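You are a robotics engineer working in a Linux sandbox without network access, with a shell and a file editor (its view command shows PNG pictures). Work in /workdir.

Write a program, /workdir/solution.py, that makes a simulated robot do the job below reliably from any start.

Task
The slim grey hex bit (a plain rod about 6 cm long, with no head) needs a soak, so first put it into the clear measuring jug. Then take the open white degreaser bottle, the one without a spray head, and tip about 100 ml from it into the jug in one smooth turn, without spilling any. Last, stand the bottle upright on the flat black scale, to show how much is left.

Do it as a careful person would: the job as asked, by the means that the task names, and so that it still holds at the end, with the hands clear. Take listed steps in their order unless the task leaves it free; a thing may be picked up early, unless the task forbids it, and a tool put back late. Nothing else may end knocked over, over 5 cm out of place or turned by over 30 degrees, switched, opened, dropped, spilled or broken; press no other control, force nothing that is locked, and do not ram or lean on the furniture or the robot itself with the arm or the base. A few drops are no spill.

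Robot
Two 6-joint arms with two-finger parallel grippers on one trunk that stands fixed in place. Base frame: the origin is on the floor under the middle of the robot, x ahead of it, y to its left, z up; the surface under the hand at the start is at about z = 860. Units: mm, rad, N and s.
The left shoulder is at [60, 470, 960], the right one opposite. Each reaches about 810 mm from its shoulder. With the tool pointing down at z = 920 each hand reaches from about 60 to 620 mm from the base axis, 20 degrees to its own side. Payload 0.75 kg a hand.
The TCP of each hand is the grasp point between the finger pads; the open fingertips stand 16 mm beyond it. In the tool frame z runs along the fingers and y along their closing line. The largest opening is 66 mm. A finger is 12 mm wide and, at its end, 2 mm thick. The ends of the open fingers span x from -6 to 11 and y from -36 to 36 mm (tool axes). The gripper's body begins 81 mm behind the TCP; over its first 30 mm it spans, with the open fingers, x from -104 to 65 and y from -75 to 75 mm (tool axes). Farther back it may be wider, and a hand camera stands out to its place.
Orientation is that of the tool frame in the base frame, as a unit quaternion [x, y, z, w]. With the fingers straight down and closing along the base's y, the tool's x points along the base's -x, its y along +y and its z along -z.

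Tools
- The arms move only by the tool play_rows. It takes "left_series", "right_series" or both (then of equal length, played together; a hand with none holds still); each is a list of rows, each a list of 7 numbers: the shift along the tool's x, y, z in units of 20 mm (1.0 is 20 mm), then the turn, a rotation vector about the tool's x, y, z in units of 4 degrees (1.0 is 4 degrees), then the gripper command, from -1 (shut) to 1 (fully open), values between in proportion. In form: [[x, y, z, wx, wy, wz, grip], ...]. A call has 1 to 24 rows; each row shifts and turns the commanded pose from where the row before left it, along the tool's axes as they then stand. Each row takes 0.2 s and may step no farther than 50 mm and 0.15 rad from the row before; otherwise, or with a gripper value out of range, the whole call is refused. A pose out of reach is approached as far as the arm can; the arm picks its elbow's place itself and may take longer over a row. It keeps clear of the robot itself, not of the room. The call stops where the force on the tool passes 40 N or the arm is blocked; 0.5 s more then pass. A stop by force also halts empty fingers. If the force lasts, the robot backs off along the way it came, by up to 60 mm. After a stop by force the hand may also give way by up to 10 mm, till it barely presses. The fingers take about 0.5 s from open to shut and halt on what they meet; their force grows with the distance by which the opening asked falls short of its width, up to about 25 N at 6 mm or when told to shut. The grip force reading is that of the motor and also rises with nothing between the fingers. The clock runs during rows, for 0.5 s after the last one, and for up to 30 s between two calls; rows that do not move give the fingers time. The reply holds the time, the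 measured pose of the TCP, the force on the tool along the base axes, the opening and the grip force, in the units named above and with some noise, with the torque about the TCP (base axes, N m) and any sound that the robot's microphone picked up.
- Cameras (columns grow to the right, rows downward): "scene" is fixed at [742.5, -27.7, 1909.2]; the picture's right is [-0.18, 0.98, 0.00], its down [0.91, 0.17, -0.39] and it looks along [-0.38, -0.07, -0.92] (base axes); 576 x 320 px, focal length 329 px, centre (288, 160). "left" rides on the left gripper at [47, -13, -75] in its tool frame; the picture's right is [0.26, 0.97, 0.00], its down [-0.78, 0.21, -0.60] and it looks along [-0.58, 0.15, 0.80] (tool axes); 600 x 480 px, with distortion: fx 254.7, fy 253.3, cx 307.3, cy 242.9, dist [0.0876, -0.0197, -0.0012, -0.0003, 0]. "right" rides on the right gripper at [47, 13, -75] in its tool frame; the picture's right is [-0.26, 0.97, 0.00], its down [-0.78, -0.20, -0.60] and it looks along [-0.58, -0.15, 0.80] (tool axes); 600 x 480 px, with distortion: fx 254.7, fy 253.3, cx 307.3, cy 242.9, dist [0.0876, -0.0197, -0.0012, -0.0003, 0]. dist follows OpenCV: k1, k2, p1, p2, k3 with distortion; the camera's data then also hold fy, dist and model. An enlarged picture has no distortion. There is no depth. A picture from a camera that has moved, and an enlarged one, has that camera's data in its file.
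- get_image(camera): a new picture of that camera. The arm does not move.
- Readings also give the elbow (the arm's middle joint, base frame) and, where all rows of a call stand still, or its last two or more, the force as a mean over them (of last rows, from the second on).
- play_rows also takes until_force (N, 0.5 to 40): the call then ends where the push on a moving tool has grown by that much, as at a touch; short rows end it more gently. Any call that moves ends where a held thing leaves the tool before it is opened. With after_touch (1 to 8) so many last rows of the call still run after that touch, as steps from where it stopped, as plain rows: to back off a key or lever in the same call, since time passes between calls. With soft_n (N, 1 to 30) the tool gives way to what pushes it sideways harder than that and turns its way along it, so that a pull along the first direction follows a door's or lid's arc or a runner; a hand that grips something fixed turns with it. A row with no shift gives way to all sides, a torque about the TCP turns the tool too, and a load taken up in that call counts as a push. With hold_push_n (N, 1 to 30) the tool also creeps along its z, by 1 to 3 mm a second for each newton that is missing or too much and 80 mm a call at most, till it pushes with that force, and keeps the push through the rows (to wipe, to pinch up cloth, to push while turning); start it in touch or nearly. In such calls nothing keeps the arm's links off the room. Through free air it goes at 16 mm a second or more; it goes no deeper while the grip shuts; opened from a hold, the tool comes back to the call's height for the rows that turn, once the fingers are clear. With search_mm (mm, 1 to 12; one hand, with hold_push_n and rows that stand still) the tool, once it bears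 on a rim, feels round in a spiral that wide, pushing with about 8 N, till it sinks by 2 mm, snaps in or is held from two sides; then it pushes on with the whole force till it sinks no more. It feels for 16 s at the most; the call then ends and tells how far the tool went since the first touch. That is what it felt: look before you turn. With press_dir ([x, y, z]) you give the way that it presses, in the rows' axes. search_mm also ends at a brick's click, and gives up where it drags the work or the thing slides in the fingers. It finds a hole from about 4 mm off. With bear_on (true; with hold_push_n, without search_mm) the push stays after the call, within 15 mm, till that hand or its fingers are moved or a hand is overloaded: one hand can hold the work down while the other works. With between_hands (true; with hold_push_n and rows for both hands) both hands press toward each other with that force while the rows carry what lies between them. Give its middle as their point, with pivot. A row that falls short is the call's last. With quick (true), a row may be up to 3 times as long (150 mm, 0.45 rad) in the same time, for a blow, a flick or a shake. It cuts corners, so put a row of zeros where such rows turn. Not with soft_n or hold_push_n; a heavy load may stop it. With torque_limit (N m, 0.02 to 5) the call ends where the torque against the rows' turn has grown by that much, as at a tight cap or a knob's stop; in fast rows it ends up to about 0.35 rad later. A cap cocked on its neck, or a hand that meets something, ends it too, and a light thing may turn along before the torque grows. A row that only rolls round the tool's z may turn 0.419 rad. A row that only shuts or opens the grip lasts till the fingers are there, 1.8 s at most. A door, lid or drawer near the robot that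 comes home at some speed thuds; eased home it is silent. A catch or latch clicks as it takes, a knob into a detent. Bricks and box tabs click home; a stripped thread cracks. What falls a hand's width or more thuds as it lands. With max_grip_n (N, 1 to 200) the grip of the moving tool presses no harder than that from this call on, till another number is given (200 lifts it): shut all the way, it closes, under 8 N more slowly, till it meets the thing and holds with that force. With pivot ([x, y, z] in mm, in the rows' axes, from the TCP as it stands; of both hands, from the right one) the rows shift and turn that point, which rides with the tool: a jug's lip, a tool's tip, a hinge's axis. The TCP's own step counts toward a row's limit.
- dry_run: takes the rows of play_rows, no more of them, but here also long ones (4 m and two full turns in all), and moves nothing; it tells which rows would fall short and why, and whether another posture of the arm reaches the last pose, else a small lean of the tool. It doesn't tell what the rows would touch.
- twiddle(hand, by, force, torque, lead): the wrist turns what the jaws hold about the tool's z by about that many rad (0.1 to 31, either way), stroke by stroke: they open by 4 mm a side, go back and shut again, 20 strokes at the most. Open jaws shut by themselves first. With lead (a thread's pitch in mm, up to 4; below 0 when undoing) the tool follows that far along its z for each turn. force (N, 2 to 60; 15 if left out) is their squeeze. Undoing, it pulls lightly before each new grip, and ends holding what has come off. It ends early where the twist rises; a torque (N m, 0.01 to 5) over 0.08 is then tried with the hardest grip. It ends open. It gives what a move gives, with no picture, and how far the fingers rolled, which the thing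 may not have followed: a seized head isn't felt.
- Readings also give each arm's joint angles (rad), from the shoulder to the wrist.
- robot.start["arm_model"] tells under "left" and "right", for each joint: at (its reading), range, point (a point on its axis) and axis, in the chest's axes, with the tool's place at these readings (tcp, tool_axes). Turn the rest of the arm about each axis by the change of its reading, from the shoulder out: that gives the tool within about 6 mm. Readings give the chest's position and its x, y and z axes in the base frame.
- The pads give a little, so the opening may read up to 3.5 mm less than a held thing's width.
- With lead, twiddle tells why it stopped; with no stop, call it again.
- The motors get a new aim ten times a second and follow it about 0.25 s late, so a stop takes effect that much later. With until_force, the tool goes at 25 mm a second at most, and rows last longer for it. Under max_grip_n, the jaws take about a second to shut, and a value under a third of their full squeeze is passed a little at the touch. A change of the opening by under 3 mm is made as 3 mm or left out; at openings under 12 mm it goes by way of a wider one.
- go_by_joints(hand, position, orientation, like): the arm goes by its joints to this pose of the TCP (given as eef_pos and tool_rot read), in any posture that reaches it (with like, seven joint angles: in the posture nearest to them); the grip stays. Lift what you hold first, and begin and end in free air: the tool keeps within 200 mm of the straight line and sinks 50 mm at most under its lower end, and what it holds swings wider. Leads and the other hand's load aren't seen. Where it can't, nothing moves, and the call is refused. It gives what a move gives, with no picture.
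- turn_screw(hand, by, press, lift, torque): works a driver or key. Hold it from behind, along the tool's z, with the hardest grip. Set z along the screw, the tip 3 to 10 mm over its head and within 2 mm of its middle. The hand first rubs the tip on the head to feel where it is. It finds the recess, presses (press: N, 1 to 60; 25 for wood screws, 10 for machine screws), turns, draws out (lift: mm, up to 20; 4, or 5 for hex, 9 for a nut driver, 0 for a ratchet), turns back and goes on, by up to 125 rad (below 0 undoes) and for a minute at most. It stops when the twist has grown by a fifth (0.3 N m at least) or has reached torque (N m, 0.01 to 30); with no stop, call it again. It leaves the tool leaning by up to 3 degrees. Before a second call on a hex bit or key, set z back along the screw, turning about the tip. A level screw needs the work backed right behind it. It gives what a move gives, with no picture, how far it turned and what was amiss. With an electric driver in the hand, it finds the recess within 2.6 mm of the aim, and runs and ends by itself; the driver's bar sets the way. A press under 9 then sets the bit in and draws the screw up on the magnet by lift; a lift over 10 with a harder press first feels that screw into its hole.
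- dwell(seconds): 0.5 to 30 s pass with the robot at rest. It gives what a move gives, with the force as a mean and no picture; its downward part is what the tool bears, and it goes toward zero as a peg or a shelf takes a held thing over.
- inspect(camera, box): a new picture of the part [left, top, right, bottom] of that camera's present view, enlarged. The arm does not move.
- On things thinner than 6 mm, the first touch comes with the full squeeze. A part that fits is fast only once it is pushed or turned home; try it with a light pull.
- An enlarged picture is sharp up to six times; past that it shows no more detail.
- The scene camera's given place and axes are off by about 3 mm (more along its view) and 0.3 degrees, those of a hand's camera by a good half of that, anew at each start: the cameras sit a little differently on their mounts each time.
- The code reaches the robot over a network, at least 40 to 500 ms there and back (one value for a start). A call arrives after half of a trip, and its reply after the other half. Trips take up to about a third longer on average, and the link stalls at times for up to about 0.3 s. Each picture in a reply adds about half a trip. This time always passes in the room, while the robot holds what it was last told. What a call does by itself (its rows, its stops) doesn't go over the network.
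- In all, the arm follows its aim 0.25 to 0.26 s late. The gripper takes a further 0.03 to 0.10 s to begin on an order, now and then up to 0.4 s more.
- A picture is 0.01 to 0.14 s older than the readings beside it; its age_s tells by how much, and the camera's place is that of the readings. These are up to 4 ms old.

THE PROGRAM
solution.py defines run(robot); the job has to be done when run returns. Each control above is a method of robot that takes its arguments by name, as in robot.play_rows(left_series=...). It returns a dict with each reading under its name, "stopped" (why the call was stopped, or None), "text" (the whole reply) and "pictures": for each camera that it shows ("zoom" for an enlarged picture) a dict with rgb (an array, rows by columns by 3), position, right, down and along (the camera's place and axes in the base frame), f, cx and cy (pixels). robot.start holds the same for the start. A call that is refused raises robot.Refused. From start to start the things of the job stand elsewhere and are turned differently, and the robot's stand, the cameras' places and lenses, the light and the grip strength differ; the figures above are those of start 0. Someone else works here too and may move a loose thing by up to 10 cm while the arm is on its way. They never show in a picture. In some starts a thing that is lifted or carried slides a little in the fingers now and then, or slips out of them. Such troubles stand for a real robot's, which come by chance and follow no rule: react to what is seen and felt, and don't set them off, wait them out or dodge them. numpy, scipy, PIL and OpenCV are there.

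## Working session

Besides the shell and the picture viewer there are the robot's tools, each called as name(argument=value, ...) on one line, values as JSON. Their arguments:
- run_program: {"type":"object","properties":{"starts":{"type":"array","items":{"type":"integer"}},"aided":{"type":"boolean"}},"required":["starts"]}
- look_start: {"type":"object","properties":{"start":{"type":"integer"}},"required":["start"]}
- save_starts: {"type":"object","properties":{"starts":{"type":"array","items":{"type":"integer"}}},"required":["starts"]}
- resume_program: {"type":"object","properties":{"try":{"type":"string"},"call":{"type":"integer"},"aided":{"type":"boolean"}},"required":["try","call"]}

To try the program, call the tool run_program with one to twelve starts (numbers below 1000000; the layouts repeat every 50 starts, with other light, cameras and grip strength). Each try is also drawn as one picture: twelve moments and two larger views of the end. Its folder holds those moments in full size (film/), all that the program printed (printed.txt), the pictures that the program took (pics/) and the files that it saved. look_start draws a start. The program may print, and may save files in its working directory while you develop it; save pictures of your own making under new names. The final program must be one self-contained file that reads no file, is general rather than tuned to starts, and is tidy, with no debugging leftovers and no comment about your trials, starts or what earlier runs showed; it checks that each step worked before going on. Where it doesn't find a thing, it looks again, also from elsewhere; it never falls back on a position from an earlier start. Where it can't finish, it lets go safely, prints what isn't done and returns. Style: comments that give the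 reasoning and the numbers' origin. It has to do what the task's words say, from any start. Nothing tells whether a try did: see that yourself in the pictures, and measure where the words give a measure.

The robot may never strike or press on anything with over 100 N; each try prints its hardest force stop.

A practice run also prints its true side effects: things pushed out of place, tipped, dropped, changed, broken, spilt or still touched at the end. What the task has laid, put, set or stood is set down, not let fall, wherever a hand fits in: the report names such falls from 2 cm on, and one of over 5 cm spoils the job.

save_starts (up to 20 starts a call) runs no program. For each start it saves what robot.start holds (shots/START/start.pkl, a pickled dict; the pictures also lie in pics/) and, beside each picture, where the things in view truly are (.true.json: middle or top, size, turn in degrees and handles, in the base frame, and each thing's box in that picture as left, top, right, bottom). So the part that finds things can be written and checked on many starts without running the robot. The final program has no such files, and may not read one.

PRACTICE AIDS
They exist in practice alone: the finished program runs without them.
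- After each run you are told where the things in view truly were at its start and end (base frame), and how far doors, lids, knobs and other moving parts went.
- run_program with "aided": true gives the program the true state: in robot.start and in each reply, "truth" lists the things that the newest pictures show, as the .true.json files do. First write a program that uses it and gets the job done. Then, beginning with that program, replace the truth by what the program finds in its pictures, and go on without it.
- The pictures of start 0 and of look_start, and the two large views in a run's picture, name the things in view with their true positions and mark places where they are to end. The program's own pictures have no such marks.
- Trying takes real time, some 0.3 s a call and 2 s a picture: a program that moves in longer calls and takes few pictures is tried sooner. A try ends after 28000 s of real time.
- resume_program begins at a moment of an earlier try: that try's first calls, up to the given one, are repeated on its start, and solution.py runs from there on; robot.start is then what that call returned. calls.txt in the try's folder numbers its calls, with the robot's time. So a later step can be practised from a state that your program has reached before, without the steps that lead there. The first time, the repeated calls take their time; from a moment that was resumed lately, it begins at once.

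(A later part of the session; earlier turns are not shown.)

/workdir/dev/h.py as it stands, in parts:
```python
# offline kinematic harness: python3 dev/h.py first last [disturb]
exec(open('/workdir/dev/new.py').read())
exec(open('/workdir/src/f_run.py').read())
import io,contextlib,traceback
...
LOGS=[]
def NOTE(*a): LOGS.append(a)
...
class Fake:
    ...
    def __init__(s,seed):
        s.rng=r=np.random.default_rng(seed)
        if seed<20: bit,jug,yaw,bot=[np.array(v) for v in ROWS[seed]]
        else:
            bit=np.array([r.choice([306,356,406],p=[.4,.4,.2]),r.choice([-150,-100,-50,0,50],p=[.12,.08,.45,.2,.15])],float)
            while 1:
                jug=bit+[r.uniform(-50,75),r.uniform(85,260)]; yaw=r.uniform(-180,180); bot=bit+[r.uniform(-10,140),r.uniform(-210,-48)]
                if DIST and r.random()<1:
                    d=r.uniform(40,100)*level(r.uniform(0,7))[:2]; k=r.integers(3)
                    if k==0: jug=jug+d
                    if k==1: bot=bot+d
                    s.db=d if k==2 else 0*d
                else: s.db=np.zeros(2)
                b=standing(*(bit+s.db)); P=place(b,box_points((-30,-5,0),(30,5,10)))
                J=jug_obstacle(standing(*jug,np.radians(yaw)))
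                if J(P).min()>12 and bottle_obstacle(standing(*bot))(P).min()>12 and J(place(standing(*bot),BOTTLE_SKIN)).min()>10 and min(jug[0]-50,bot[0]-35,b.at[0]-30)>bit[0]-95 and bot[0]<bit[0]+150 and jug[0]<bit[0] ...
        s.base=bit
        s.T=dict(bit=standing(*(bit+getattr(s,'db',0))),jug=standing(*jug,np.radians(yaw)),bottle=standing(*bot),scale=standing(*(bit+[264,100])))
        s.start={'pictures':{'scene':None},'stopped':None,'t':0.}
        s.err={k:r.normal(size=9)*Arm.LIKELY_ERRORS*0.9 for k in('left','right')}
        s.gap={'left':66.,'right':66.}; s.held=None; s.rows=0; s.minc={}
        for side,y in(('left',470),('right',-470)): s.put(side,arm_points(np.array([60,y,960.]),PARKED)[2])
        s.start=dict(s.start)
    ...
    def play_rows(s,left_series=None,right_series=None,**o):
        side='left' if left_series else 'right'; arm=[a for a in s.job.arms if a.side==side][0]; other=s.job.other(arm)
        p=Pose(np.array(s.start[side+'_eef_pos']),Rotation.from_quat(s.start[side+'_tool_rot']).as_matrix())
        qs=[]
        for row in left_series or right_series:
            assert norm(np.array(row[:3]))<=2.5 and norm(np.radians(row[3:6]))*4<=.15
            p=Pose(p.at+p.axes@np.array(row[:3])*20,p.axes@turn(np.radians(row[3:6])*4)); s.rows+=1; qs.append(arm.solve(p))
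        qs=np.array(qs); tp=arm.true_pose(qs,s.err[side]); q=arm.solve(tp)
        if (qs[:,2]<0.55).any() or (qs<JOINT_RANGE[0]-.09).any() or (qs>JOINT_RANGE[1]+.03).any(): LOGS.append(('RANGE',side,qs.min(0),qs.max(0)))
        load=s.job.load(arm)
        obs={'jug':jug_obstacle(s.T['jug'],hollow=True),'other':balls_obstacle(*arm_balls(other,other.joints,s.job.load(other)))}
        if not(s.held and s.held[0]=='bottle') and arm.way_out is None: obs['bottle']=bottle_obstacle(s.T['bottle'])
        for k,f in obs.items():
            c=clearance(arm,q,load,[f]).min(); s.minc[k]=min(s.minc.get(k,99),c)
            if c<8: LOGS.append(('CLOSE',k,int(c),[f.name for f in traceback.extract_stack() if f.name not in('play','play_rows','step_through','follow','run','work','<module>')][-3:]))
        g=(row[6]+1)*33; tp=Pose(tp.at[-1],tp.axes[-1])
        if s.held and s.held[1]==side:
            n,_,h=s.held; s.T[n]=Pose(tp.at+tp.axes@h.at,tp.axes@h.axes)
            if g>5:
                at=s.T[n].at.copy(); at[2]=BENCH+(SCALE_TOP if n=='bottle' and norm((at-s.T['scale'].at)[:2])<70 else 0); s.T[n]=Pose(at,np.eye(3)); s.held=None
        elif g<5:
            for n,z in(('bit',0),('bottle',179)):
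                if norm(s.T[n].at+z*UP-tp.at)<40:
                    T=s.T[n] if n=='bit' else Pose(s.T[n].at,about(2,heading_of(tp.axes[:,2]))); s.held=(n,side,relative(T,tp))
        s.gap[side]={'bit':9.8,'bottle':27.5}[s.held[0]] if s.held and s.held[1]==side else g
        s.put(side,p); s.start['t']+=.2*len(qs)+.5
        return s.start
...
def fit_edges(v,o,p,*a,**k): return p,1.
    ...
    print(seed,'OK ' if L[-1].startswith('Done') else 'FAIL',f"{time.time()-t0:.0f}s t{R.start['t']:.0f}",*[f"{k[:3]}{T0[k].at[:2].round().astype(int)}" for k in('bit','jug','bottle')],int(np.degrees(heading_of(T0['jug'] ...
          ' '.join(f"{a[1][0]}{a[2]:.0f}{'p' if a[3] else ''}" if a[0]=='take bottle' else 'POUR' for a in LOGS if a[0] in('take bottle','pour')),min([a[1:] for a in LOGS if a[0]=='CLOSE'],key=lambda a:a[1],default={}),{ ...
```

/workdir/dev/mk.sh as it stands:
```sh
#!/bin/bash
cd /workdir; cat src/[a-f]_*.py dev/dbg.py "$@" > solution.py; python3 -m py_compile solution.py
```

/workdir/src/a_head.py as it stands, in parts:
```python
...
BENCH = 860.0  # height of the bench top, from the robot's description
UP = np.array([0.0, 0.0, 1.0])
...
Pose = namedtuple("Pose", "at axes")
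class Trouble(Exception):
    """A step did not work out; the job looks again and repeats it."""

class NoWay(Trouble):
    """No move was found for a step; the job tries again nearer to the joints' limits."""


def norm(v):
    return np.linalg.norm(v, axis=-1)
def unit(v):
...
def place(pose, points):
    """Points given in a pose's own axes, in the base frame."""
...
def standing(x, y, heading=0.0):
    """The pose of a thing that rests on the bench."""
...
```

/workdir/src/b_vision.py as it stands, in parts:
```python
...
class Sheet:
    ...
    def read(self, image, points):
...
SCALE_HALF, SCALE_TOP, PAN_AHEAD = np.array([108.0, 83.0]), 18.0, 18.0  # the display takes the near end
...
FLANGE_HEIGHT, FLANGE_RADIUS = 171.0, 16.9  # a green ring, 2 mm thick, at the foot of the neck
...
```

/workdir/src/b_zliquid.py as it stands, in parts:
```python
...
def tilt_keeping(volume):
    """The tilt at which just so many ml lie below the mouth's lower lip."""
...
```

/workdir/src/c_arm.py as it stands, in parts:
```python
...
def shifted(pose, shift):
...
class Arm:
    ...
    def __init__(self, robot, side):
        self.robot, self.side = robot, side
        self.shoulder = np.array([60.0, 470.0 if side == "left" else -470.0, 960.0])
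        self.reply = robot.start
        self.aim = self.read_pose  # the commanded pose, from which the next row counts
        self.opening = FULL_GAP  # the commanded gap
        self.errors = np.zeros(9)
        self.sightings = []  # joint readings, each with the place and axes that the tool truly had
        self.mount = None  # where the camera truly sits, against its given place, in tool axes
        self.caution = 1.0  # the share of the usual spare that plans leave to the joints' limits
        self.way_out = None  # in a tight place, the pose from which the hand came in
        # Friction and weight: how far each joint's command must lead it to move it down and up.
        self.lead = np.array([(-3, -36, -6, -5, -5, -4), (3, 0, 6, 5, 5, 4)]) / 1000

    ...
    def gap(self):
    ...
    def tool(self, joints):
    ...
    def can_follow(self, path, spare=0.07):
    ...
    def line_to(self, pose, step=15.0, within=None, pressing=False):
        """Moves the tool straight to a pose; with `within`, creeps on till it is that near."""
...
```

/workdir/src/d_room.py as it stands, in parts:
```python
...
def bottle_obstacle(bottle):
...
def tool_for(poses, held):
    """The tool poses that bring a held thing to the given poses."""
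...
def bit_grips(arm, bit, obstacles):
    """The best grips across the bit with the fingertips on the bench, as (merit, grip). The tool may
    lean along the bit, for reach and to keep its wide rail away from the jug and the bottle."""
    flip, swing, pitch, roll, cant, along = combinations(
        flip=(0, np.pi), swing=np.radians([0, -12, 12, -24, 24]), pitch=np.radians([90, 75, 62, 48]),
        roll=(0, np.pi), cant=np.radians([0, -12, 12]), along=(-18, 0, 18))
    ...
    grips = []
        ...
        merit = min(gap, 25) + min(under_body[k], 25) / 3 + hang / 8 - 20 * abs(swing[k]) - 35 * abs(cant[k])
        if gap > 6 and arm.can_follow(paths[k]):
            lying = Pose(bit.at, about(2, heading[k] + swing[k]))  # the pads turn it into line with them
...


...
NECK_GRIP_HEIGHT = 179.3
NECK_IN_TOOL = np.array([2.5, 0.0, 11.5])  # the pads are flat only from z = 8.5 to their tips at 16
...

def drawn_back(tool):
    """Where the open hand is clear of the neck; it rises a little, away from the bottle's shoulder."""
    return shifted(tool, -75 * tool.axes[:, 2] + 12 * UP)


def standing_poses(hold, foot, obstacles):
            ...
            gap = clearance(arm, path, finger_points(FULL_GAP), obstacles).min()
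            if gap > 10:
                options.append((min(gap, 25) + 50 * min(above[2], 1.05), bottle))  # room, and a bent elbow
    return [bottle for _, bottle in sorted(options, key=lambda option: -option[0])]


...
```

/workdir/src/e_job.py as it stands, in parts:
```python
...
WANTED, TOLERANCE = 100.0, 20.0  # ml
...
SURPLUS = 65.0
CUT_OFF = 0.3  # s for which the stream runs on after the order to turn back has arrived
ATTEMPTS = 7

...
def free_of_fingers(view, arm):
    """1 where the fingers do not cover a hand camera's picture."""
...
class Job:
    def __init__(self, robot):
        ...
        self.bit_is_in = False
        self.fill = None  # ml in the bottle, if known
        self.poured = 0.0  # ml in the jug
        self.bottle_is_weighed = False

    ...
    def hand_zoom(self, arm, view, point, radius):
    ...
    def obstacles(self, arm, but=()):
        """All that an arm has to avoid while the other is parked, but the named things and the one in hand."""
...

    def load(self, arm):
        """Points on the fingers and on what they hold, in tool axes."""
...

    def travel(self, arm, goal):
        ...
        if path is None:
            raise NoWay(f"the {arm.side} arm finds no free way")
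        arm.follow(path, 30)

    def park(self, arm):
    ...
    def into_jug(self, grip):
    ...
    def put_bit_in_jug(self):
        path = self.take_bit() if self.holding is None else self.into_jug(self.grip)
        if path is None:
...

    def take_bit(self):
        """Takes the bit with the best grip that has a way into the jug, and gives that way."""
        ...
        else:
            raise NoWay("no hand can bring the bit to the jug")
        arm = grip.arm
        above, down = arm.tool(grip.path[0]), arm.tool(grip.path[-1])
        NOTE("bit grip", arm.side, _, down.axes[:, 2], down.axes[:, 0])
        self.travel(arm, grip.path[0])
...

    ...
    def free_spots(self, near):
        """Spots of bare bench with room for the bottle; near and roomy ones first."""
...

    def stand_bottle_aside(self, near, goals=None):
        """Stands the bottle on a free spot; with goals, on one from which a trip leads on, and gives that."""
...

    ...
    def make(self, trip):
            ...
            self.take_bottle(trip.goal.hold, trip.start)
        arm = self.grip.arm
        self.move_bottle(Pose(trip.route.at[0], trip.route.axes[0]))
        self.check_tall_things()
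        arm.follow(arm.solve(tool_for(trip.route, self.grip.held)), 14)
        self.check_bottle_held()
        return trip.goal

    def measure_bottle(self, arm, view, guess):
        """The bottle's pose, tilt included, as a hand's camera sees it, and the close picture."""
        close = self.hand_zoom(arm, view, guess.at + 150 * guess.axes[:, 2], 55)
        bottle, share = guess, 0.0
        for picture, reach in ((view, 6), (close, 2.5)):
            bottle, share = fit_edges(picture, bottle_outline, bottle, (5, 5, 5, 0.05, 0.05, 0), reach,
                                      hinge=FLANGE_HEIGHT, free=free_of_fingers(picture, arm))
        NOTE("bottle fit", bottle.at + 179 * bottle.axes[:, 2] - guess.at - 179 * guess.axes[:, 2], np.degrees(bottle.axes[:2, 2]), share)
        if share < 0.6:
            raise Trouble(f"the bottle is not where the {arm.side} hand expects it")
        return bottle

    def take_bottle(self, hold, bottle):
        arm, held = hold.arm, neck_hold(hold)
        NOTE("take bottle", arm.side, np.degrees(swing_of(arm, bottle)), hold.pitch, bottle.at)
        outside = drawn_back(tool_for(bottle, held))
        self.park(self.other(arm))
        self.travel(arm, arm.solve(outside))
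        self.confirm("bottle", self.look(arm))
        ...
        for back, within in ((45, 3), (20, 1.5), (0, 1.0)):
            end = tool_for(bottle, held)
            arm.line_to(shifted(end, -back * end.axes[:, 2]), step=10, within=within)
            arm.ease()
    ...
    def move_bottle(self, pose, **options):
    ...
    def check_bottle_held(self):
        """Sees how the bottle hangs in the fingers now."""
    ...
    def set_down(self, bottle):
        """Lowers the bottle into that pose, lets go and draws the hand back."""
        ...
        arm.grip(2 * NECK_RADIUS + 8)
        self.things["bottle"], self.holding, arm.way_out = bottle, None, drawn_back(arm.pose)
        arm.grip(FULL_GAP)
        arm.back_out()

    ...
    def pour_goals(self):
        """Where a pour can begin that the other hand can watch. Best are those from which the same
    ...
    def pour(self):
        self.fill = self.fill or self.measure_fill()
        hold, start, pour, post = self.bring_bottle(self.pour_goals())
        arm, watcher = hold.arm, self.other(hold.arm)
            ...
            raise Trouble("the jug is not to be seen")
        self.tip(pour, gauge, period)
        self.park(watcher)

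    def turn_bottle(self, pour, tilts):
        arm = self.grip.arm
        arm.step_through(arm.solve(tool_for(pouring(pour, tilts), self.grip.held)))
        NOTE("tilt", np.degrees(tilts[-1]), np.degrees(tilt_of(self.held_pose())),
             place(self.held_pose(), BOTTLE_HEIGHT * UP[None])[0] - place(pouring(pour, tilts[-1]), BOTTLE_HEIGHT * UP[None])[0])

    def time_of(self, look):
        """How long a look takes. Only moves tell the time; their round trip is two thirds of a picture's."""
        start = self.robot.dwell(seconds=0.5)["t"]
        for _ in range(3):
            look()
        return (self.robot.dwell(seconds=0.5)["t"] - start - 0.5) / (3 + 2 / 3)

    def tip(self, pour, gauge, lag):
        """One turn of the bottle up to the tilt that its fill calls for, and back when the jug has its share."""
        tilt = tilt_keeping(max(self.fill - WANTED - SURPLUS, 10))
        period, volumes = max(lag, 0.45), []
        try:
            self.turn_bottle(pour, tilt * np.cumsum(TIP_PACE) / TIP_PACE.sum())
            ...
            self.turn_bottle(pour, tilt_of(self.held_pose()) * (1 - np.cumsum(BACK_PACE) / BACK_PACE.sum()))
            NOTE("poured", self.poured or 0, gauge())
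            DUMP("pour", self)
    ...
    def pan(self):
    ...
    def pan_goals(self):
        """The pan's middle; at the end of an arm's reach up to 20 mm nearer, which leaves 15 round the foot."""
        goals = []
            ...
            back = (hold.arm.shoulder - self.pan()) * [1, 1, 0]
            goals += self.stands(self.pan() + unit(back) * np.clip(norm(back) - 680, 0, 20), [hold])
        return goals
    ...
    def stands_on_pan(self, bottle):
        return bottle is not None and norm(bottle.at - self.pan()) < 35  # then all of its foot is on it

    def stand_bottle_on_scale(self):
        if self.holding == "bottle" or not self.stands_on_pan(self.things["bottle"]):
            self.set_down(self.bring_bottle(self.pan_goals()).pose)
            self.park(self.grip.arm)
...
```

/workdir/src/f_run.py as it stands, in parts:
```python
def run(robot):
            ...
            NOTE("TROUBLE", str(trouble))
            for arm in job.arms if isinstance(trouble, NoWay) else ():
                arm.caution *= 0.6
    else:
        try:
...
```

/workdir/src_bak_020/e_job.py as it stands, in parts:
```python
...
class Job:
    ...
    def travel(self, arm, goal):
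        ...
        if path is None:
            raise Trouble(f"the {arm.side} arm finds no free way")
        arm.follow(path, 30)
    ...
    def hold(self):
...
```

```bash
cd /workdir && python3 - <<'EOF'
p='src/a_head.py'; s=open(p).read()
s=s.replace('''class NoWay(Trouble):
    """No move was found for a step; the job tries again nearer to the joints' limits."""


''','')
open(p,'w').write(s)
p='src/f_run.py'; s=open(p).read()
s=s.replace('''            for arm in job.arms if isinstance(trouble, NoWay) else ():
                arm.caution *= 0.6
''','')
open(p,'w').write(s)
p='src/c_arm.py'; s=open(p).read()
s=s.replace("# the share of the usual spare that plans leave to the joints' limits","# the share of the usual room that plans leave to obstacles and joint limits")
open(p,'w').write(s)

p='src/d_room.py'; s=open(p).read()
s=s.replace('''def drawn_back(tool):
    """Where the open hand is clear of the neck; it rises a little, away from the bottle's shoulder."""
    return shifted(tool, -75 * tool.axes[:, 2] + 12 * UP)
''','''def drawn_back(tool, by=75):
    return shifted(tool, -by * tool.axes[:, 2])
''')
s=s.replace('''            if gap > 10:
                options.append((min(gap, 25) + 50 * min(above[2], 1.05), bottle))''','''            if gap > 9 + 11 * arm.caution:
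                options.append((min(gap, 30) + 50 * min(above[2], 1.05), bottle))''')
s=s.replace("if gap > 6 and arm.can_follow(paths[k]):","if gap > 4 + 6 * arm.caution and arm.can_follow(paths[k]):")
open(p,'w').write(s)

p='src/e_job.py'; s=open(p).read()
s=s.replace("raise NoWay(f\"the {arm.side} arm finds","raise Trouble(f\"the {arm.side} arm finds")
s=s.replace('''    def load(self, arm):''','''    def plan(self, search):
        """What a search finds; if it finds nothing, it is repeated with ever less room to spare."""
        for caution in (1.0, 0.6, 0.3, 0.1):
            for arm in self.arms:
                arm.caution = caution
            if (found := search()) is not None:
                NOTE("caution", caution)
                return found
        return None

    def load(self, arm):''')
s=s.replace('''self.take_bit() if self.holding is None else self.into_jug(self.grip)''','''self.take_bit() if self.holding is None else self.plan(lambda: self.into_jug(self.grip))''')
a=s.index("    def take_bit(self):"); b=s.index("        arm = grip.arm\n        above, down")
s=s[:a]+'''    def bit_way(self):
        """The best grip on the bit that has a way into the jug, and that way; or None."""
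        options = [option for arm in self.arms for option in bit_grips(arm, self.things["bit"], self.obstacles(arm))]
        for _, grip in sorted(options, key=lambda option: -option[0]):
            if (onward := self.into_jug(grip)) is not None:
                return grip, onward
        return None

    def take_bit(self):
        """Takes the bit and gives the way on into the jug."""
        grip, onward = self.plan(self.bit_way) or (None, None)
        if grip is None:
            away = (self.things["bottle"].at - self.things["bit"].at) * [1, 1, 0]
            if norm(away) < 110:  # the bottle stands in the hand's way
                self.stand_bottle_aside(self.things["bit"].at + 200 * unit(away))
            raise Trouble("no hand can bring the bit to the jug")
'''+s[b:]
s=s.replace('NOTE("bit grip", arm.side, _, down','NOTE("bit grip", arm.side, down')
a=s.index("    def stand_bottle_aside(self, near, goals=None):"); b=s.index("        arm = self.grip.arm\n        self.move_bottle(Pose(trip.route")
s=s[:a]+'''    def trips_to(self, goals):
        """One trip to one of the goals, or else two with a change of hold on a free spot; or None."""
        starts = self.starts()
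        if trip := self.trip(starts, goals):
            return [trip]
        for spot in self.free_spots(np.mean([self.things[name].at for name in ("jug", "bottle")], 0)):
            stands = self.stands(spot, self.holds())
            if (onward := self.trip(stands, goals)) and (trip := self.trip(starts, stands)):
                return [trip, onward]
        return None

    def bring_bottle(self, goals):
        """Carries the bottle to one of the goals that a function lists, and gives that one."""
        trips = self.plan(lambda: self.trips_to(goals()))
        if trips is None:
            raise Trouble("no way is found for the bottle")
        for trip in trips[:-1]:
            self.make(trip)
            self.set_down(trip.goal.pose)
        self.make(trips[-1])
        return trips[-1].goal

    def stand_bottle_aside(self, near):
        holds = [self.hold] if self.holding else self.holds()
        goals = lambda: [goal for spot in self.free_spots(near) for goal in self.stands(spot, holds)]
        self.set_down(self.bring_bottle(goals).pose)

    def make(self, trip):
        if self.holding is None:
            self.take_bottle(trip.goal.hold, trip.start)
'''+s[b:]
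s=s.replace('''        self.check_bottle_held()
        return trip.goal
''','''        self.check_bottle_held()
''')
s=s.replace('''            end = tool_for(bottle, held)
            arm.line_to(shifted(end, -back * end.axes[:, 2]), step=10, within=within)''','''            arm.line_to(drawn_back(tool_for(bottle, held), back), step=10, within=within)''')
s=s.replace('''        self.things["bottle"], self.holding, arm.way_out = bottle, None, drawn_back(arm.pose)
''','''        self.things["bottle"], self.holding = bottle, None
        arm.way_out = shifted(drawn_back(arm.pose), 12 * UP)
''')
s=s.replace("self.bring_bottle(self.pour_goals())","self.bring_bottle(self.pour_goals)").replace("self.bring_bottle(self.pan_goals())","self.bring_bottle(self.pan_goals)")
s=s.replace('''        """The pan's middle; at the end of an arm's reach up to 20 mm nearer, which leaves 15 round the foot."""''','''        """The pan's middle; at the end of an arm's reach 20 mm nearer, or at need 30."""''')
s=s.replace("np.clip(norm(back) - 680, 0, 20), [hold])","np.clip(norm(back) - 680, 0, 32 - 12 * hold.arm.caution), [hold])")
s=s.replace('''        return bottle is not None and norm(bottle.at - self.pan()) < 35  # then all of its foot is on it''','''        """The pan is 140 mm square or more, so within 38 mm of its middle all of the foot is on it."""
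        return bottle is not None and np.abs((bottle.at - self.pan()) @ self.things["scale"].axes).max() < 38''')
s=s.replace("np.abs((bottle.at - self.pan()) @ self.things[\"scale\"].axes).max() < 38","np.all(np.abs((bottle.at - self.pan()) @ self.things[\"scale\"].axes) < [38, 38, 9])")
open(p,'w').write(s)

p='dev/h.py'; s=open(p).read()
s=s.replace("J(P).min()>12 and bottle_obstacle(standing(*bot))(P).min()>12","J(P+[0,0,30]).min()>20 and bottle_obstacle(standing(*bot))(P).min()>12")
s=s.replace("p=Pose(p.at+p.axes@np.array(row[:3])*20","p=Pose(p.at+p.axes@np.array(row[:3])*20")
s=s.replace("' '.join(f\"{a[1][0]}{a[2]:.0f}{'p' if a[3] else ''}\" if a[0]=='take bottle' else 'POUR' for a in LOGS if a[0] in('take bottle','pour'))","' '.join(f\"{a[1][0]}{a[2]:.0f}{'p' if a[3] else ''}\" if a[0]=='take bottle' else 'POUR' if a[0]=='pour' else f'c{a[1]}' for a in LOGS if a[0] in('take bottle','pour') or a[0]=='caution' and a[1]<1)")
s=s.replace("        for k,f in obs.items():\n","        if 'move_bottle' in (names:=[f.name for f in traceback.extract_stack()]) and 'set_down' in names or 'set_down' in names and 'back_out' not in names: obs={}\n        for k,f in obs.items():\n")
# contact with the bench when the bottle is set down
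s=s.replace("        s.gap[side]={'bit'","        if s.held and s.held[:2]==('bottle',side):\n            fl=BENCH+(SCALE_TOP if norm((s.T['bottle'].at-s.T['scale'].at)[:2])<70 else 0)-2; d=fl-s.T['bottle'].at[2]\n            if d>0: p=shifted(p,d*UP); s.T['bottle']=shifted(s.T['bottle'],d*UP)\n        s.gap[side]={'bit'")
s=s.replace("        p=Pose(np.array(s.start[side+'_eef_pos']),Rotation.from_quat(s.start[side+'_tool_rot']).as_matrix())\n","        p=s.cmd.get(side) or arm.read_pose\n")
s=s.replace("        qs=np.array(qs); tp=","        s.cmd[side]=p; qs=np.array(qs); tp=").replace("s.held=None; s.rows=0;","s.held=None; s.cmd={}; s.rows=0;")
open(p,'w').write(s)
EOF
dev/hh.sh 0 110 200 310; grep " c0" /tmp/h0.txt | cut -c1-130 | head -30
```

```text
/tmp/h0.txt 110 0
93 OK  27s t263 bit[406 -50] jug[413 111] bot[ 405 -103] 58 r25 r-25 POUR c0.6 r25 l-48p {}  2 ['no hand can bring the bit to the jug', 'no way is found for the bottle']
100 OK  5s t188 bit[406 -50] jug[392  43] bot[ 485 -132] 170 c0.6 r-25 POUR l18 ('jug', 7, ['put_bit_in_jug', 'take_bit', 'line_to'])   
/tmp/h1.txt 110 0
270 OK  12s t182 bit[306   0] jug[316 132] bot[347 -51] -130 r25 l-25p POUR {}  1 ['no hand can bring the bit to the jug']
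21 OK  7s t134 bit[356 -50] jug[395  51] bot[ 493 -191] 47 r25 POUR c0.6 {}   
28 OK  9s t191 bit[406  50] jug[452 141] bot[445 -18] -161 r-25 POUR c0.6 l-18p {}   
29 OK  6s t150 bit[306 -50] jug[321  81] bot[ 299 -196] -133 c0.6 r25 POUR {}   
31 OK  3s t138 bit[ 406 -150] jug[440  18] bot[ 402 -352] 63 c0.6 r-25 POUR {}   
51 OK  7s t186 bit[406 -50] jug[388  74] bot[ 429 -129] 103 r-25 POUR c0.6 l-35p {}   
52 OK  7s t139 bit[356 -50] jug[371  36] bot[ 491 -196] 18 r25 POUR c0.6 {}   
64 OK  13s t194 bit[406 -50] jug[434  61] bot[ 459 -170] -167 c0.3 r-25 POUR c0.3 l-25 {}   
93 OK  27s t263 bit[406 -50] jug[413 111] bot[ 405 -103] 58 r25 r-25 POUR c0.6 r25 l-48p {}  2 ['no hand can bring the bit to the 
100 OK  5s t188 bit[406 -50] jug[392  43] bot[ 485 -132] 170 c0.6 r-25 POUR l18 ('jug', 7, ['put_bit_in_jug', 'take_bit', 'line_to
104 OK  4s t180 bit[406   0] jug[383 107] bot[509 -91] -44 c0.6 r25 POUR l-48p {}   
108 OK  7s t177 bit[406 -50] jug[371  96] bot[ 407 -183] -93 c0.3 r-25 POUR c0.6 l-48p {}   
```

```bash
cd /workdir && python3 - <<'EOF'
p='src/e_job.py'; s=open(p).read()
a=s.index("    def measure_bottle(self, arm, view, guess):"); b=s.index("    def take_bottle(self")
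s=s[:a]+'''    def measure_bottle(self, arm, view, guess):
        """The bottle's pose, tilt included, as a hand's camera sees it."""
        close, fits = self.hand_zoom(arm, view, guess.at + 150 * guess.axes[:, 2], 55), []
        for slide in (0, 5, 10):  # down through the fingers
            bottle, share = shifted(guess, -slide * guess.axes[:, 2]), 0.0
            for picture, reach in ((view, 6), (close, 2.5)):
                bottle, share = fit_edges(picture, bottle_outline, bottle, (5, 5, 5, 0.05, 0.05, 0), reach,
                                          hinge=FLANGE_HEIGHT, free=free_of_fingers(picture, arm))
            fits.append((bottle, share))
            if share > 0.85 or self.holding != "bottle":
                break
        bottle, share = max(fits, key=lambda fit: fit[1])
        NOTE("bottle fit", bottle.at + 179 * bottle.axes[:, 2] - guess.at - 179 * guess.axes[:, 2], np.degrees(bottle.axes[:2, 2]), [f[1] for f in fits])
        if share < 0.6:
            raise Trouble(f"the bottle is not where the {arm.side} hand expects it")
        return bottle

'''+s[b:]
s=s.replace('''        self.fill = None  # ml in the bottle, if known
''','''        self.fill = None  # ml in the bottle, if known
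        self.regrips = 0
''')
s=s.replace('''        self.check_bottle_held()
        self.move_bottle(start, within=3)
''','''        self.check_grip_for_pouring()
        self.move_bottle(start, within=3)
''')
s=s.replace('''        self.tip(pour, gauge, period)
        self.park(watcher)
''','''        self.tip(pour, gauge, period)
        self.park(watcher)
        if self.poured < WANTED - TOLERANCE:
            raise Trouble("too little has run into the jug")

    def check_grip_for_pouring(self):
        """Off the flat of the pads the neck would roll, and a pad beyond the lip would catch the
        stream. Each fresh grip makes it likelier that the measure is off, so it is allowed more."""
        self.check_bottle_held()
        off = place(self.grip.held, NECK_GRIP_HEIGHT * UP[None])[0] - NECK_IN_TOOL
        NOTE("neck off", off, self.grip.arm.gap)
        if max(-off[0], abs(off[2])) > 2.8 + 0.6 * self.regrips:
            self.regrips += 1
            raise Trouble("the bottle has slid in the fingers")
''')
s=s.replace('''        tilt = tilt_keeping(max(self.fill - WANTED - SURPLUS, 10))
        period, volumes = max(lag, 0.45), []
''','''        tilt = tilt_keeping(max(self.fill - (WANTED - self.poured) - SURPLUS, 10))
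        period, volumes, self.fill = max(lag, 0.45), [], None
''')
s=s.replace("ATTEMPTS = 7","ATTEMPTS = 9")
s=s.replace('NOTE("poured", self.poured or 0, gauge())','NOTE("poured", self.poured, gauge())')
open(p,'w').write(s)
EOF
dev/mk.sh && python3 dev/h.py 0 3
```

```text
0 OK  4s t179 bit[356 -50] jug[368 158] bot[ 476 -136] 102 r-25 POUR l-62p {}   
1 OK  6s t180 bit[356 -50] jug[352 129] bot[ 384 -130] -35 r25 POUR l-48p {}   
2 OK  3s t144 bit[306 -50] jug[362 194] bot[ 303 -129] -74 r-25 POUR {}   
```

run_program(starts=[4,53,19,0,9,6], aided=true)

```text
start 4: the program ran to its end; ended at 253 s after 168 calls; force stops 0; side effects: none; picture: runs/021_start4/film.png
truly, at the start (base frame, mm): long hex bit middle [406.0, 50.0, 865.0], turned -90.0 degrees; jug top [408.0, 165.0, 864.0], turned 87.0 degrees; degreaser bottle middle [503.0, -156.0, 954.0], turned -26.0 degrees; measuring jug middle [409.0, 180.0, 932.0], turned 87.0 degrees; kitchen scale pan top [688.0, 150.0, 878.0], turned -90.0 degrees; brake lever screw middle [573.0, 419.0, 881.0], turned to 0.0 degrees (shut -720.0, open 760.0); brake lever middle [588.0, 423.0, 868.0], turned -165.0 degrees; brake lever arm middle [574.0, 357.0, 867.0], turned to -0.0 degrees (shut 0.0, open 32.0); paint brush middle [605.0, -460.0, 868.0], turned -86.0 degrees; stem bolt middle [649.0, 533.0, 905.0], turned to 0.0 degrees (shut -720.0, open 760.0)
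truly, at the end (base frame, mm): jug top [408.0, 165.0, 864.0], turned 87.0 degrees; degreaser bottle middle [674.0, 162.0, 972.0], turned 28.0 degrees; measuring jug middle [409.0, 180.0, 932.0], turned 87.0 degrees; brake lever middle [588.0, 423.0, 868.0], turned -165.0 degrees; brake lever arm middle [574.0, 357.0, 867.0], turned to -0.0 degrees (shut 0.0, open 32.0); paint brush middle [605.0, -460.0, 868.0], turned -86.0 degrees
truly, parts that move: brake lever screw turns from -720 (shut) to 760 (open) degrees: 0 at the start, 0 to 0 on the way, 0 at the end; brake lever arm turns from 0 (shut) to 32 (open) degrees: -0 at the start, -0 to -0 on the way, -0 at the end; stem bolt turns from -720 (shut) to 760 (open) degrees: 0 at the start, 0 to 0 on the way, 0 at the end; kitchen scale tare button slides from 0 (shut) to 2 (open) mm: -0 at the start, -0 to -0 on the way, -0 at the end; rack clamp bolt turns from -720 (shut) to 760 (open) degrees: 0 at the start, 0 to 0 on the way, 0 at the end; tube drawer slides from 0 (shut) to 340 (open) mm: 0 at the start, 0 to 0 on the way, 0 at the end; rag drawer slides from 0 (shut) to 340 (open) mm: 0 at the start, 0 to 0 on the way, 0 at the end; rear lamp button slides from 0 (shut) to 2 (open) mm: -0 at the start, -0 to -0 on the way, -0 at the end
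Done, with 101 ml in the jug.

start 53: the program ran to its end; ended at 203 s after 139 calls; force stops 0; side effects: none; picture: runs/021_start53/film.png
truly, at the start (base frame, mm): long hex bit middle [306.0, 50.0, 865.0], turned -90.0 degrees; jug top [297.0, 216.0, 864.0], turned -147.0 degrees; degreaser bottle middle [313.0, -65.0, 954.0], turned -136.0 degrees; measuring jug middle [285.0, 208.0, 932.0], turned -147.0 degrees; kitchen scale pan top [588.0, 150.0, 878.0], turned -90.0 degrees; paint brush middle [505.0, -460.0, 868.0], turned -86.0 degrees; spare seat post middle [588.0, -554.0, 874.0], turned -90.0 degrees; kitchen scale tare button middle [484.0, 95.0, 879.0], slid to -0.0 (shut 0.0, open 2.0); bike bottle cap middle [700.0, -550.0, 1065.0], turned -82.0 degrees; brake lever arm middle [474.0, 357.0, 867.0], turned to -0.0 degrees (shut 0.0, open 32.0); grease tin middle [535.0, -260.0, 871.0], turned -90.0 degrees; brake lever screw middle [473.0, 419.0, 881.0], turned to 0.0 degrees (shut -720.0, open 760.0); brake lever middle [488.0, 423.0, 868.0], turned -165.0 degrees
truly, at the end (base frame, mm): jug top [297.0, 216.0, 864.0], turned -147.0 degrees; degreaser bottle middle [590.0, 150.0, 972.0], turned -67.0 degrees; measuring jug middle [285.0, 208.0, 932.0], turned -147.0 degrees; brake lever middle [488.0, 423.0, 868.0], turned -165.0 degrees; paint brush middle [505.0, -460.0, 868.0], turned -86.0 degrees; brake lever arm middle [474.0, 357.0, 867.0], turned to -0.0 degrees (shut 0.0, open 32.0); handlebar stem middle [536.0, 594.0, 880.0], turned -78.0 degrees; spare seat post middle [588.0, -554.0, 874.0], turned -90.0 degrees; bike bottle cap middle [700.0, -550.0, 1065.0], turned -82.0 degrees; grease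 tin middle [535.0, -260.0, 871.0], turned -90.0 degrees; rack clamp middle [599.0, 383.0, 867.0], turned -60.0 degrees
truly, parts that move: kitchen scale tare button slides from 0 (shut) to 2 (open) mm: -0 at the start, -0 to -0 on the way, -0 at the end; brake lever arm turns from 0 (shut) to 32 (open) degrees: -0 at the start, -0 to -0 on the way, -0 at the end; brake lever screw turns from -720 (shut) to 760 (open) degrees: 0 at the start, 0 to 0 on the way, 0 at the end; rack clamp bolt turns from -720 (shut) to 760 (open) degrees: 0 at the start, 0 to 0 on the way, 0 at the end; stem bolt turns from -720 (shut) to 760 (open) degrees: 0 at the start, 0 to 0 on the way, 0 at the end; rear lamp button slides from 0 (shut) to 2 (open) mm: -0 at the start, -0 to -0 on the way, -0 at the end; tube drawer slides from 0 (shut) to 340 (open) mm: 0 at the start, 0 to 0 on the way, 0 at the end; front lamp button slides from 0 (shut) to 2 (open) mm: -0 at the start, -0 to -0 on the way, -0 at the end
Done, with 99 ml in the jug.

start 19: the program ran to its end; ended at 342 s after 256 calls; force stops 0; side effects: none; picture: runs/021_start19/film.png
truly, at the start (base frame, mm): long hex bit middle [356.0, -50.0, 865.0], turned -90.0 degrees; jug top [325.0, 39.0, 864.0], turned 6.0 degrees; degreaser bottle middle [482.0, -208.0, 954.0], turned 173.0 degrees; measuring jug middle [340.0, 40.0, 932.0], turned 6.0 degrees; kitchen scale pan top [638.0, 50.0, 878.0], turned -90.0 degrees; stem bolt middle [599.0, 433.0, 905.0], turned to 0.0 degrees (shut -720.0, open 760.0); paint brush middle [555.0, -560.0, 868.0], turned -86.0 degrees; handlebar stem middle [586.0, 494.0, 880.0], turned -78.0 degrees; brake lever middle [538.0, 323.0, 868.0], turned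 -165.0 degrees; grease tin middle [585.0, -360.0, 871.0], turned -90.0 degrees; brake lever arm middle [524.0, 257.0, 867.0], turned to -0.0 degrees (shut 0.0, open 32.0); sponge middle [350.0, 800.0, 876.0]; rag drawer middle [441.0, -510.0, 734.0], slid to 0.0 (shut 0.0, open 340.0)
truly, at the end (base frame, mm): jug top [325.0, 39.0, 864.0], turned 6.0 degrees; degreaser bottle middle [620.0, 64.0, 972.0], turned -140.0 degrees; measuring jug middle [340.0, 40.0, 932.0], turned 6.0 degrees; paint brush middle [555.0, -560.0, 868.0], turned -86.0 degrees; brake lever middle [538.0, 323.0, 868.0], turned -165.0 degrees; handlebar stem middle [586.0, 494.0, 880.0], turned -78.0 degrees; brake lever arm middle [524.0, 257.0, 867.0], turned to -0.0 degrees (shut 0.0, open 32.0); grease tin middle [585.0, -360.0, 871.0], turned -90.0 degrees
truly, parts that move: stem bolt turns from -720 (shut) to 760 (open) degrees: 0 at the start, 0 to 0 on the way, 0 at the end; brake lever arm turns from 0 (shut) to 32 (open) degrees: -0 at the start, -0 to -0 on the way, -0 at the end; rag drawer slides from 0 (shut) to 340 (open) mm: 0 at the start, 0 to 0 on the way, 0 at the end; brake lever screw turns from -720 (shut) to 760 (open) degrees: 0 at the start, 0 to 0 on the way, 0 at the end; kitchen scale tare button slides from 0 (shut) to 2 (open) mm: -0 at the start, -0 to -0 on the way, -0 at the end; rack clamp bolt turns from -720 (shut) to 760 (open) degrees: 0 at the start, 0 to 0 on the way, 0 at the end; front lamp button slides from 0 (shut) to 2 (open) mm: -0 at the start, -0 to -0 on the way, -0 at the end; rear lamp button slides from 0 (shut) to 2 (open) mm: -0 at the start, -0 to -0 on the way, -0 at the end
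Attempt 1: the bottle has slid in the fingers
Done, with 100 ml in the jug.

start 0: the program ran to its end; ended at 434 s after 246 calls; force stops 0; side effects: none; picture: runs/021_start0/film.png
truly, at the start (base frame, mm): long hex bit middle [356.0, -50.0, 865.0], turned -90.0 degrees; jug top [368.0, 158.0, 864.0], turned 102.0 degrees; degreaser bottle middle [476.0, -136.0, 954.0], turned -154.0 degrees; measuring jug middle [365.0, 172.0, 932.0], turned 102.0 degrees; kitchen scale pan top [638.0, 50.0, 878.0], turned -90.0 degrees; paint brush middle [555.0, -560.0, 868.0], turned -86.0 degrees; grease tin middle [585.0, -360.0, 871.0], turned -90.0 degrees; rag drawer middle [441.0, -510.0, 734.0], slid to 0.0 (shut 0.0, open 340.0)
truly, at the end (base frame, mm): jug top [368.0, 158.0, 864.0], turned 102.0 degrees; degreaser bottle middle [620.0, 64.0, 972.0], turned -89.0 degrees; measuring jug middle [365.0, 172.0, 932.0], turned 102.0 degrees; brake lever middle [538.0, 323.0, 868.0], turned -165.0 degrees; handlebar stem middle [586.0, 494.0, 880.0], turned -78.0 degrees; paint brush middle [555.0, -560.0, 868.0], turned -86.0 degrees; brake lever arm middle [524.0, 257.0, 867.0], turned to -0.0 degrees (shut 0.0, open 32.0); grease tin middle [585.0, -360.0, 871.0], turned -90.0 degrees; sponge middle [350.0, 800.0, 876.0]
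truly, parts that move: rag drawer slides from 0 (shut) to 340 (open) mm: 0 at the start, 0 to 0 on the way, 0 at the end; brake lever screw turns from -720 (shut) to 760 (open) degrees: 0 at the start, 0 to 0 on the way, 0 at the end; brake lever arm turns from 0 (shut) to 32 (open) degrees: -0 at the start, -0 to -0 on the way, -0 at the end; stem bolt turns from -720 (shut) to 760 (open) degrees: 0 at the start, 0 to 0 on the way, 0 at the end; kitchen scale tare button slides from 0 (shut) to 2 (open) mm: -0 at the start, -0 to -0 on the way, -0 at the end; rack clamp bolt turns from -720 (shut) to 760 (open) degrees: 0 at the start, 0 to 0 on the way, 0 at the end; rear lamp button slides from 0 (shut) to 2 (open) mm: -0 at the start, -0 to -0 on the way, -0 at the end; crank bolt turns from -720 (shut) to 760 (open) degrees: 0 at the start, 0 to 0 on the way, 0 at the end
Attempt 1: the bottle has slid in the fingers
Done, with 104 ml in the jug.

start 9: the program ran to its end; ended at 371 s after 209 calls; force stops 0; side effects: none; picture: runs/021_start9/film.png
truly, at the start (base frame, mm): long hex bit middle [356.0, 0.0, 865.0], turned -90.0 degrees; jug top [423.0, 143.0, 864.0], turned 95.0 degrees; degreaser bottle middle [390.0, -135.0, 954.0], turned 47.0 degrees; measuring jug middle [422.0, 158.0, 932.0], turned 95.0 degrees; kitchen scale pan top [638.0, 100.0, 878.0], turned -90.0 degrees; brake lever screw middle [523.0, 369.0, 881.0], turned to 0.0 degrees (shut -720.0, open 760.0); brake lever middle [538.0, 373.0, 868.0], turned -165.0 degrees; paint brush middle [555.0, -510.0, 868.0], turned -86.0 degrees; stem bolt middle [599.0, 483.0, 905.0], turned to 0.0 degrees (shut -720.0, open 760.0); brake lever arm middle [524.0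, 307.0, 867.0], turned to -0.0 degrees (shut 0.0, open 32.0); handlebar stem middle [586.0, 544.0, 880.0], turned -78.0 degrees; grease tin middle [585.0, -310.0, 871.0], turned -90.0 degrees; rag drawer middle [441.0, -460.0, 734.0], slid to 0.0 (shut 0.0, open 340.0)
truly, at the end (base frame, mm): jug top [423.0, 143.0, 864.0], turned 95.0 degrees; degreaser bottle middle [639.0, 99.0, 972.0], turned 75.0 degrees; measuring jug middle [422.0, 158.0, 932.0], turned 95.0 degrees; brake lever middle [538.0, 373.0, 868.0], turned -165.0 degrees; paint brush middle [555.0, -510.0, 868.0], turned -86.0 degrees; brake lever arm middle [524.0, 307.0, 867.0], turned to -0.0 degrees (shut 0.0, open 32.0); handlebar stem middle [586.0, 544.0, 880.0], turned -78.0 degrees; grease tin middle [585.0, -310.0, 871.0], turned -90.0 degrees
truly, parts that move: brake lever screw turns from -720 (shut) to 760 (open) degrees: 0 at the start, 0 to 0 on the way, 0 at the end; stem bolt turns from -720 (shut) to 760 (open) degrees: 0 at the start, 0 to 0 on the way, 0 at the end; brake lever arm turns from 0 (shut) to 32 (open) degrees: -0 at the start, -0 to -0 on the way, -0 at the end; rag drawer slides from 0 (shut) to 340 (open) mm: 0 at the start, 0 to 0 on the way, 0 at the end; kitchen scale tare button slides from 0 (shut) to 2 (open) mm: -0 at the start, -0 to -0 on the way, -0 at the end; rack clamp bolt turns from -720 (shut) to 760 (open) degrees: 0 at the start, 0 to 0 on the way, 0 at the end; rear lamp button slides from 0 (shut) to 2 (open) mm: -0 at the start, -0 to -0 on the way, -0 at the end; crank bolt turns from -720 (shut) to 760 (open) degrees: 0 at the start, 0 to 0 on the way, 0 at the end
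Attempt 1: the right hand was stopped: stopped in row 9 (right hand): the held thing left the tool; the commanded pose is now the measured one
Done, with 108 ml in the jug.

start 6: the program ran to its end; ended at 342 s after 246 calls; force stops 0; side effects: none; picture: runs/021_start6/film.png
truly, at the start (base frame, mm): long hex bit middle [406.0, 0.0, 865.0], turned -90.0 degrees; jug top [465.0, 245.0, 864.0], turned 95.0 degrees; degreaser bottle middle [518.0, -160.0, 954.0], turned -116.0 degrees; measuring jug middle [464.0, 260.0, 932.0], turned 95.0 degrees; kitchen scale pan top [688.0, 100.0, 878.0], turned -90.0 degrees; paint brush middle [605.0, -510.0, 868.0], turned -86.0 degrees
truly, at the end (base frame, mm): jug top [465.0, 245.0, 864.0], turned 95.0 degrees; degreaser bottle middle [671.0, 104.0, 972.0], turned -68.0 degrees; measuring jug middle [464.0, 260.0, 932.0], turned 95.0 degrees; brake lever middle [588.0, 373.0, 868.0], turned -165.0 degrees; paint brush middle [605.0, -510.0, 868.0], turned -86.0 degrees; brake lever arm middle [574.0, 307.0, 867.0], turned to -0.0 degrees (shut 0.0, open 32.0)
truly, parts that move: brake lever screw turns from -720 (shut) to 760 (open) degrees: 0 at the start, 0 to 0 on the way, 0 at the end; brake lever arm turns from 0 (shut) to 32 (open) degrees: -0 at the start, -0 to -0 on the way, -0 at the end; stem bolt turns from -720 (shut) to 760 (open) degrees: 0 at the start, 0 to 0 on the way, 0 at the end; kitchen scale tare button slides from 0 (shut) to 2 (open) mm: -0 at the start, -0 to -0 on the way, -0 at the end; rack clamp bolt turns from -720 (shut) to 760 (open) degrees: 0 at the start, 0 to 0 on the way, 0 at the end; rear lamp button slides from 0 (shut) to 2 (open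) mm: -0 at the start, -0 to -0 on the way, -0 at the end; front lamp button slides from 0 (shut) to 2 (open) mm: -0 at the start, -0 to -0 on the way, -0 at the end; spray bottle trigger turns from 0 (shut) to 20 (open) degrees: -0 at the start, -0 to -0 on the way, -0 at the end
Attempt 1: the left hand was stopped: stopped in row 1 (left hand): the held thing left the tool; the commanded pose is now the measured one
Done, with 101 ml in the jug.
```

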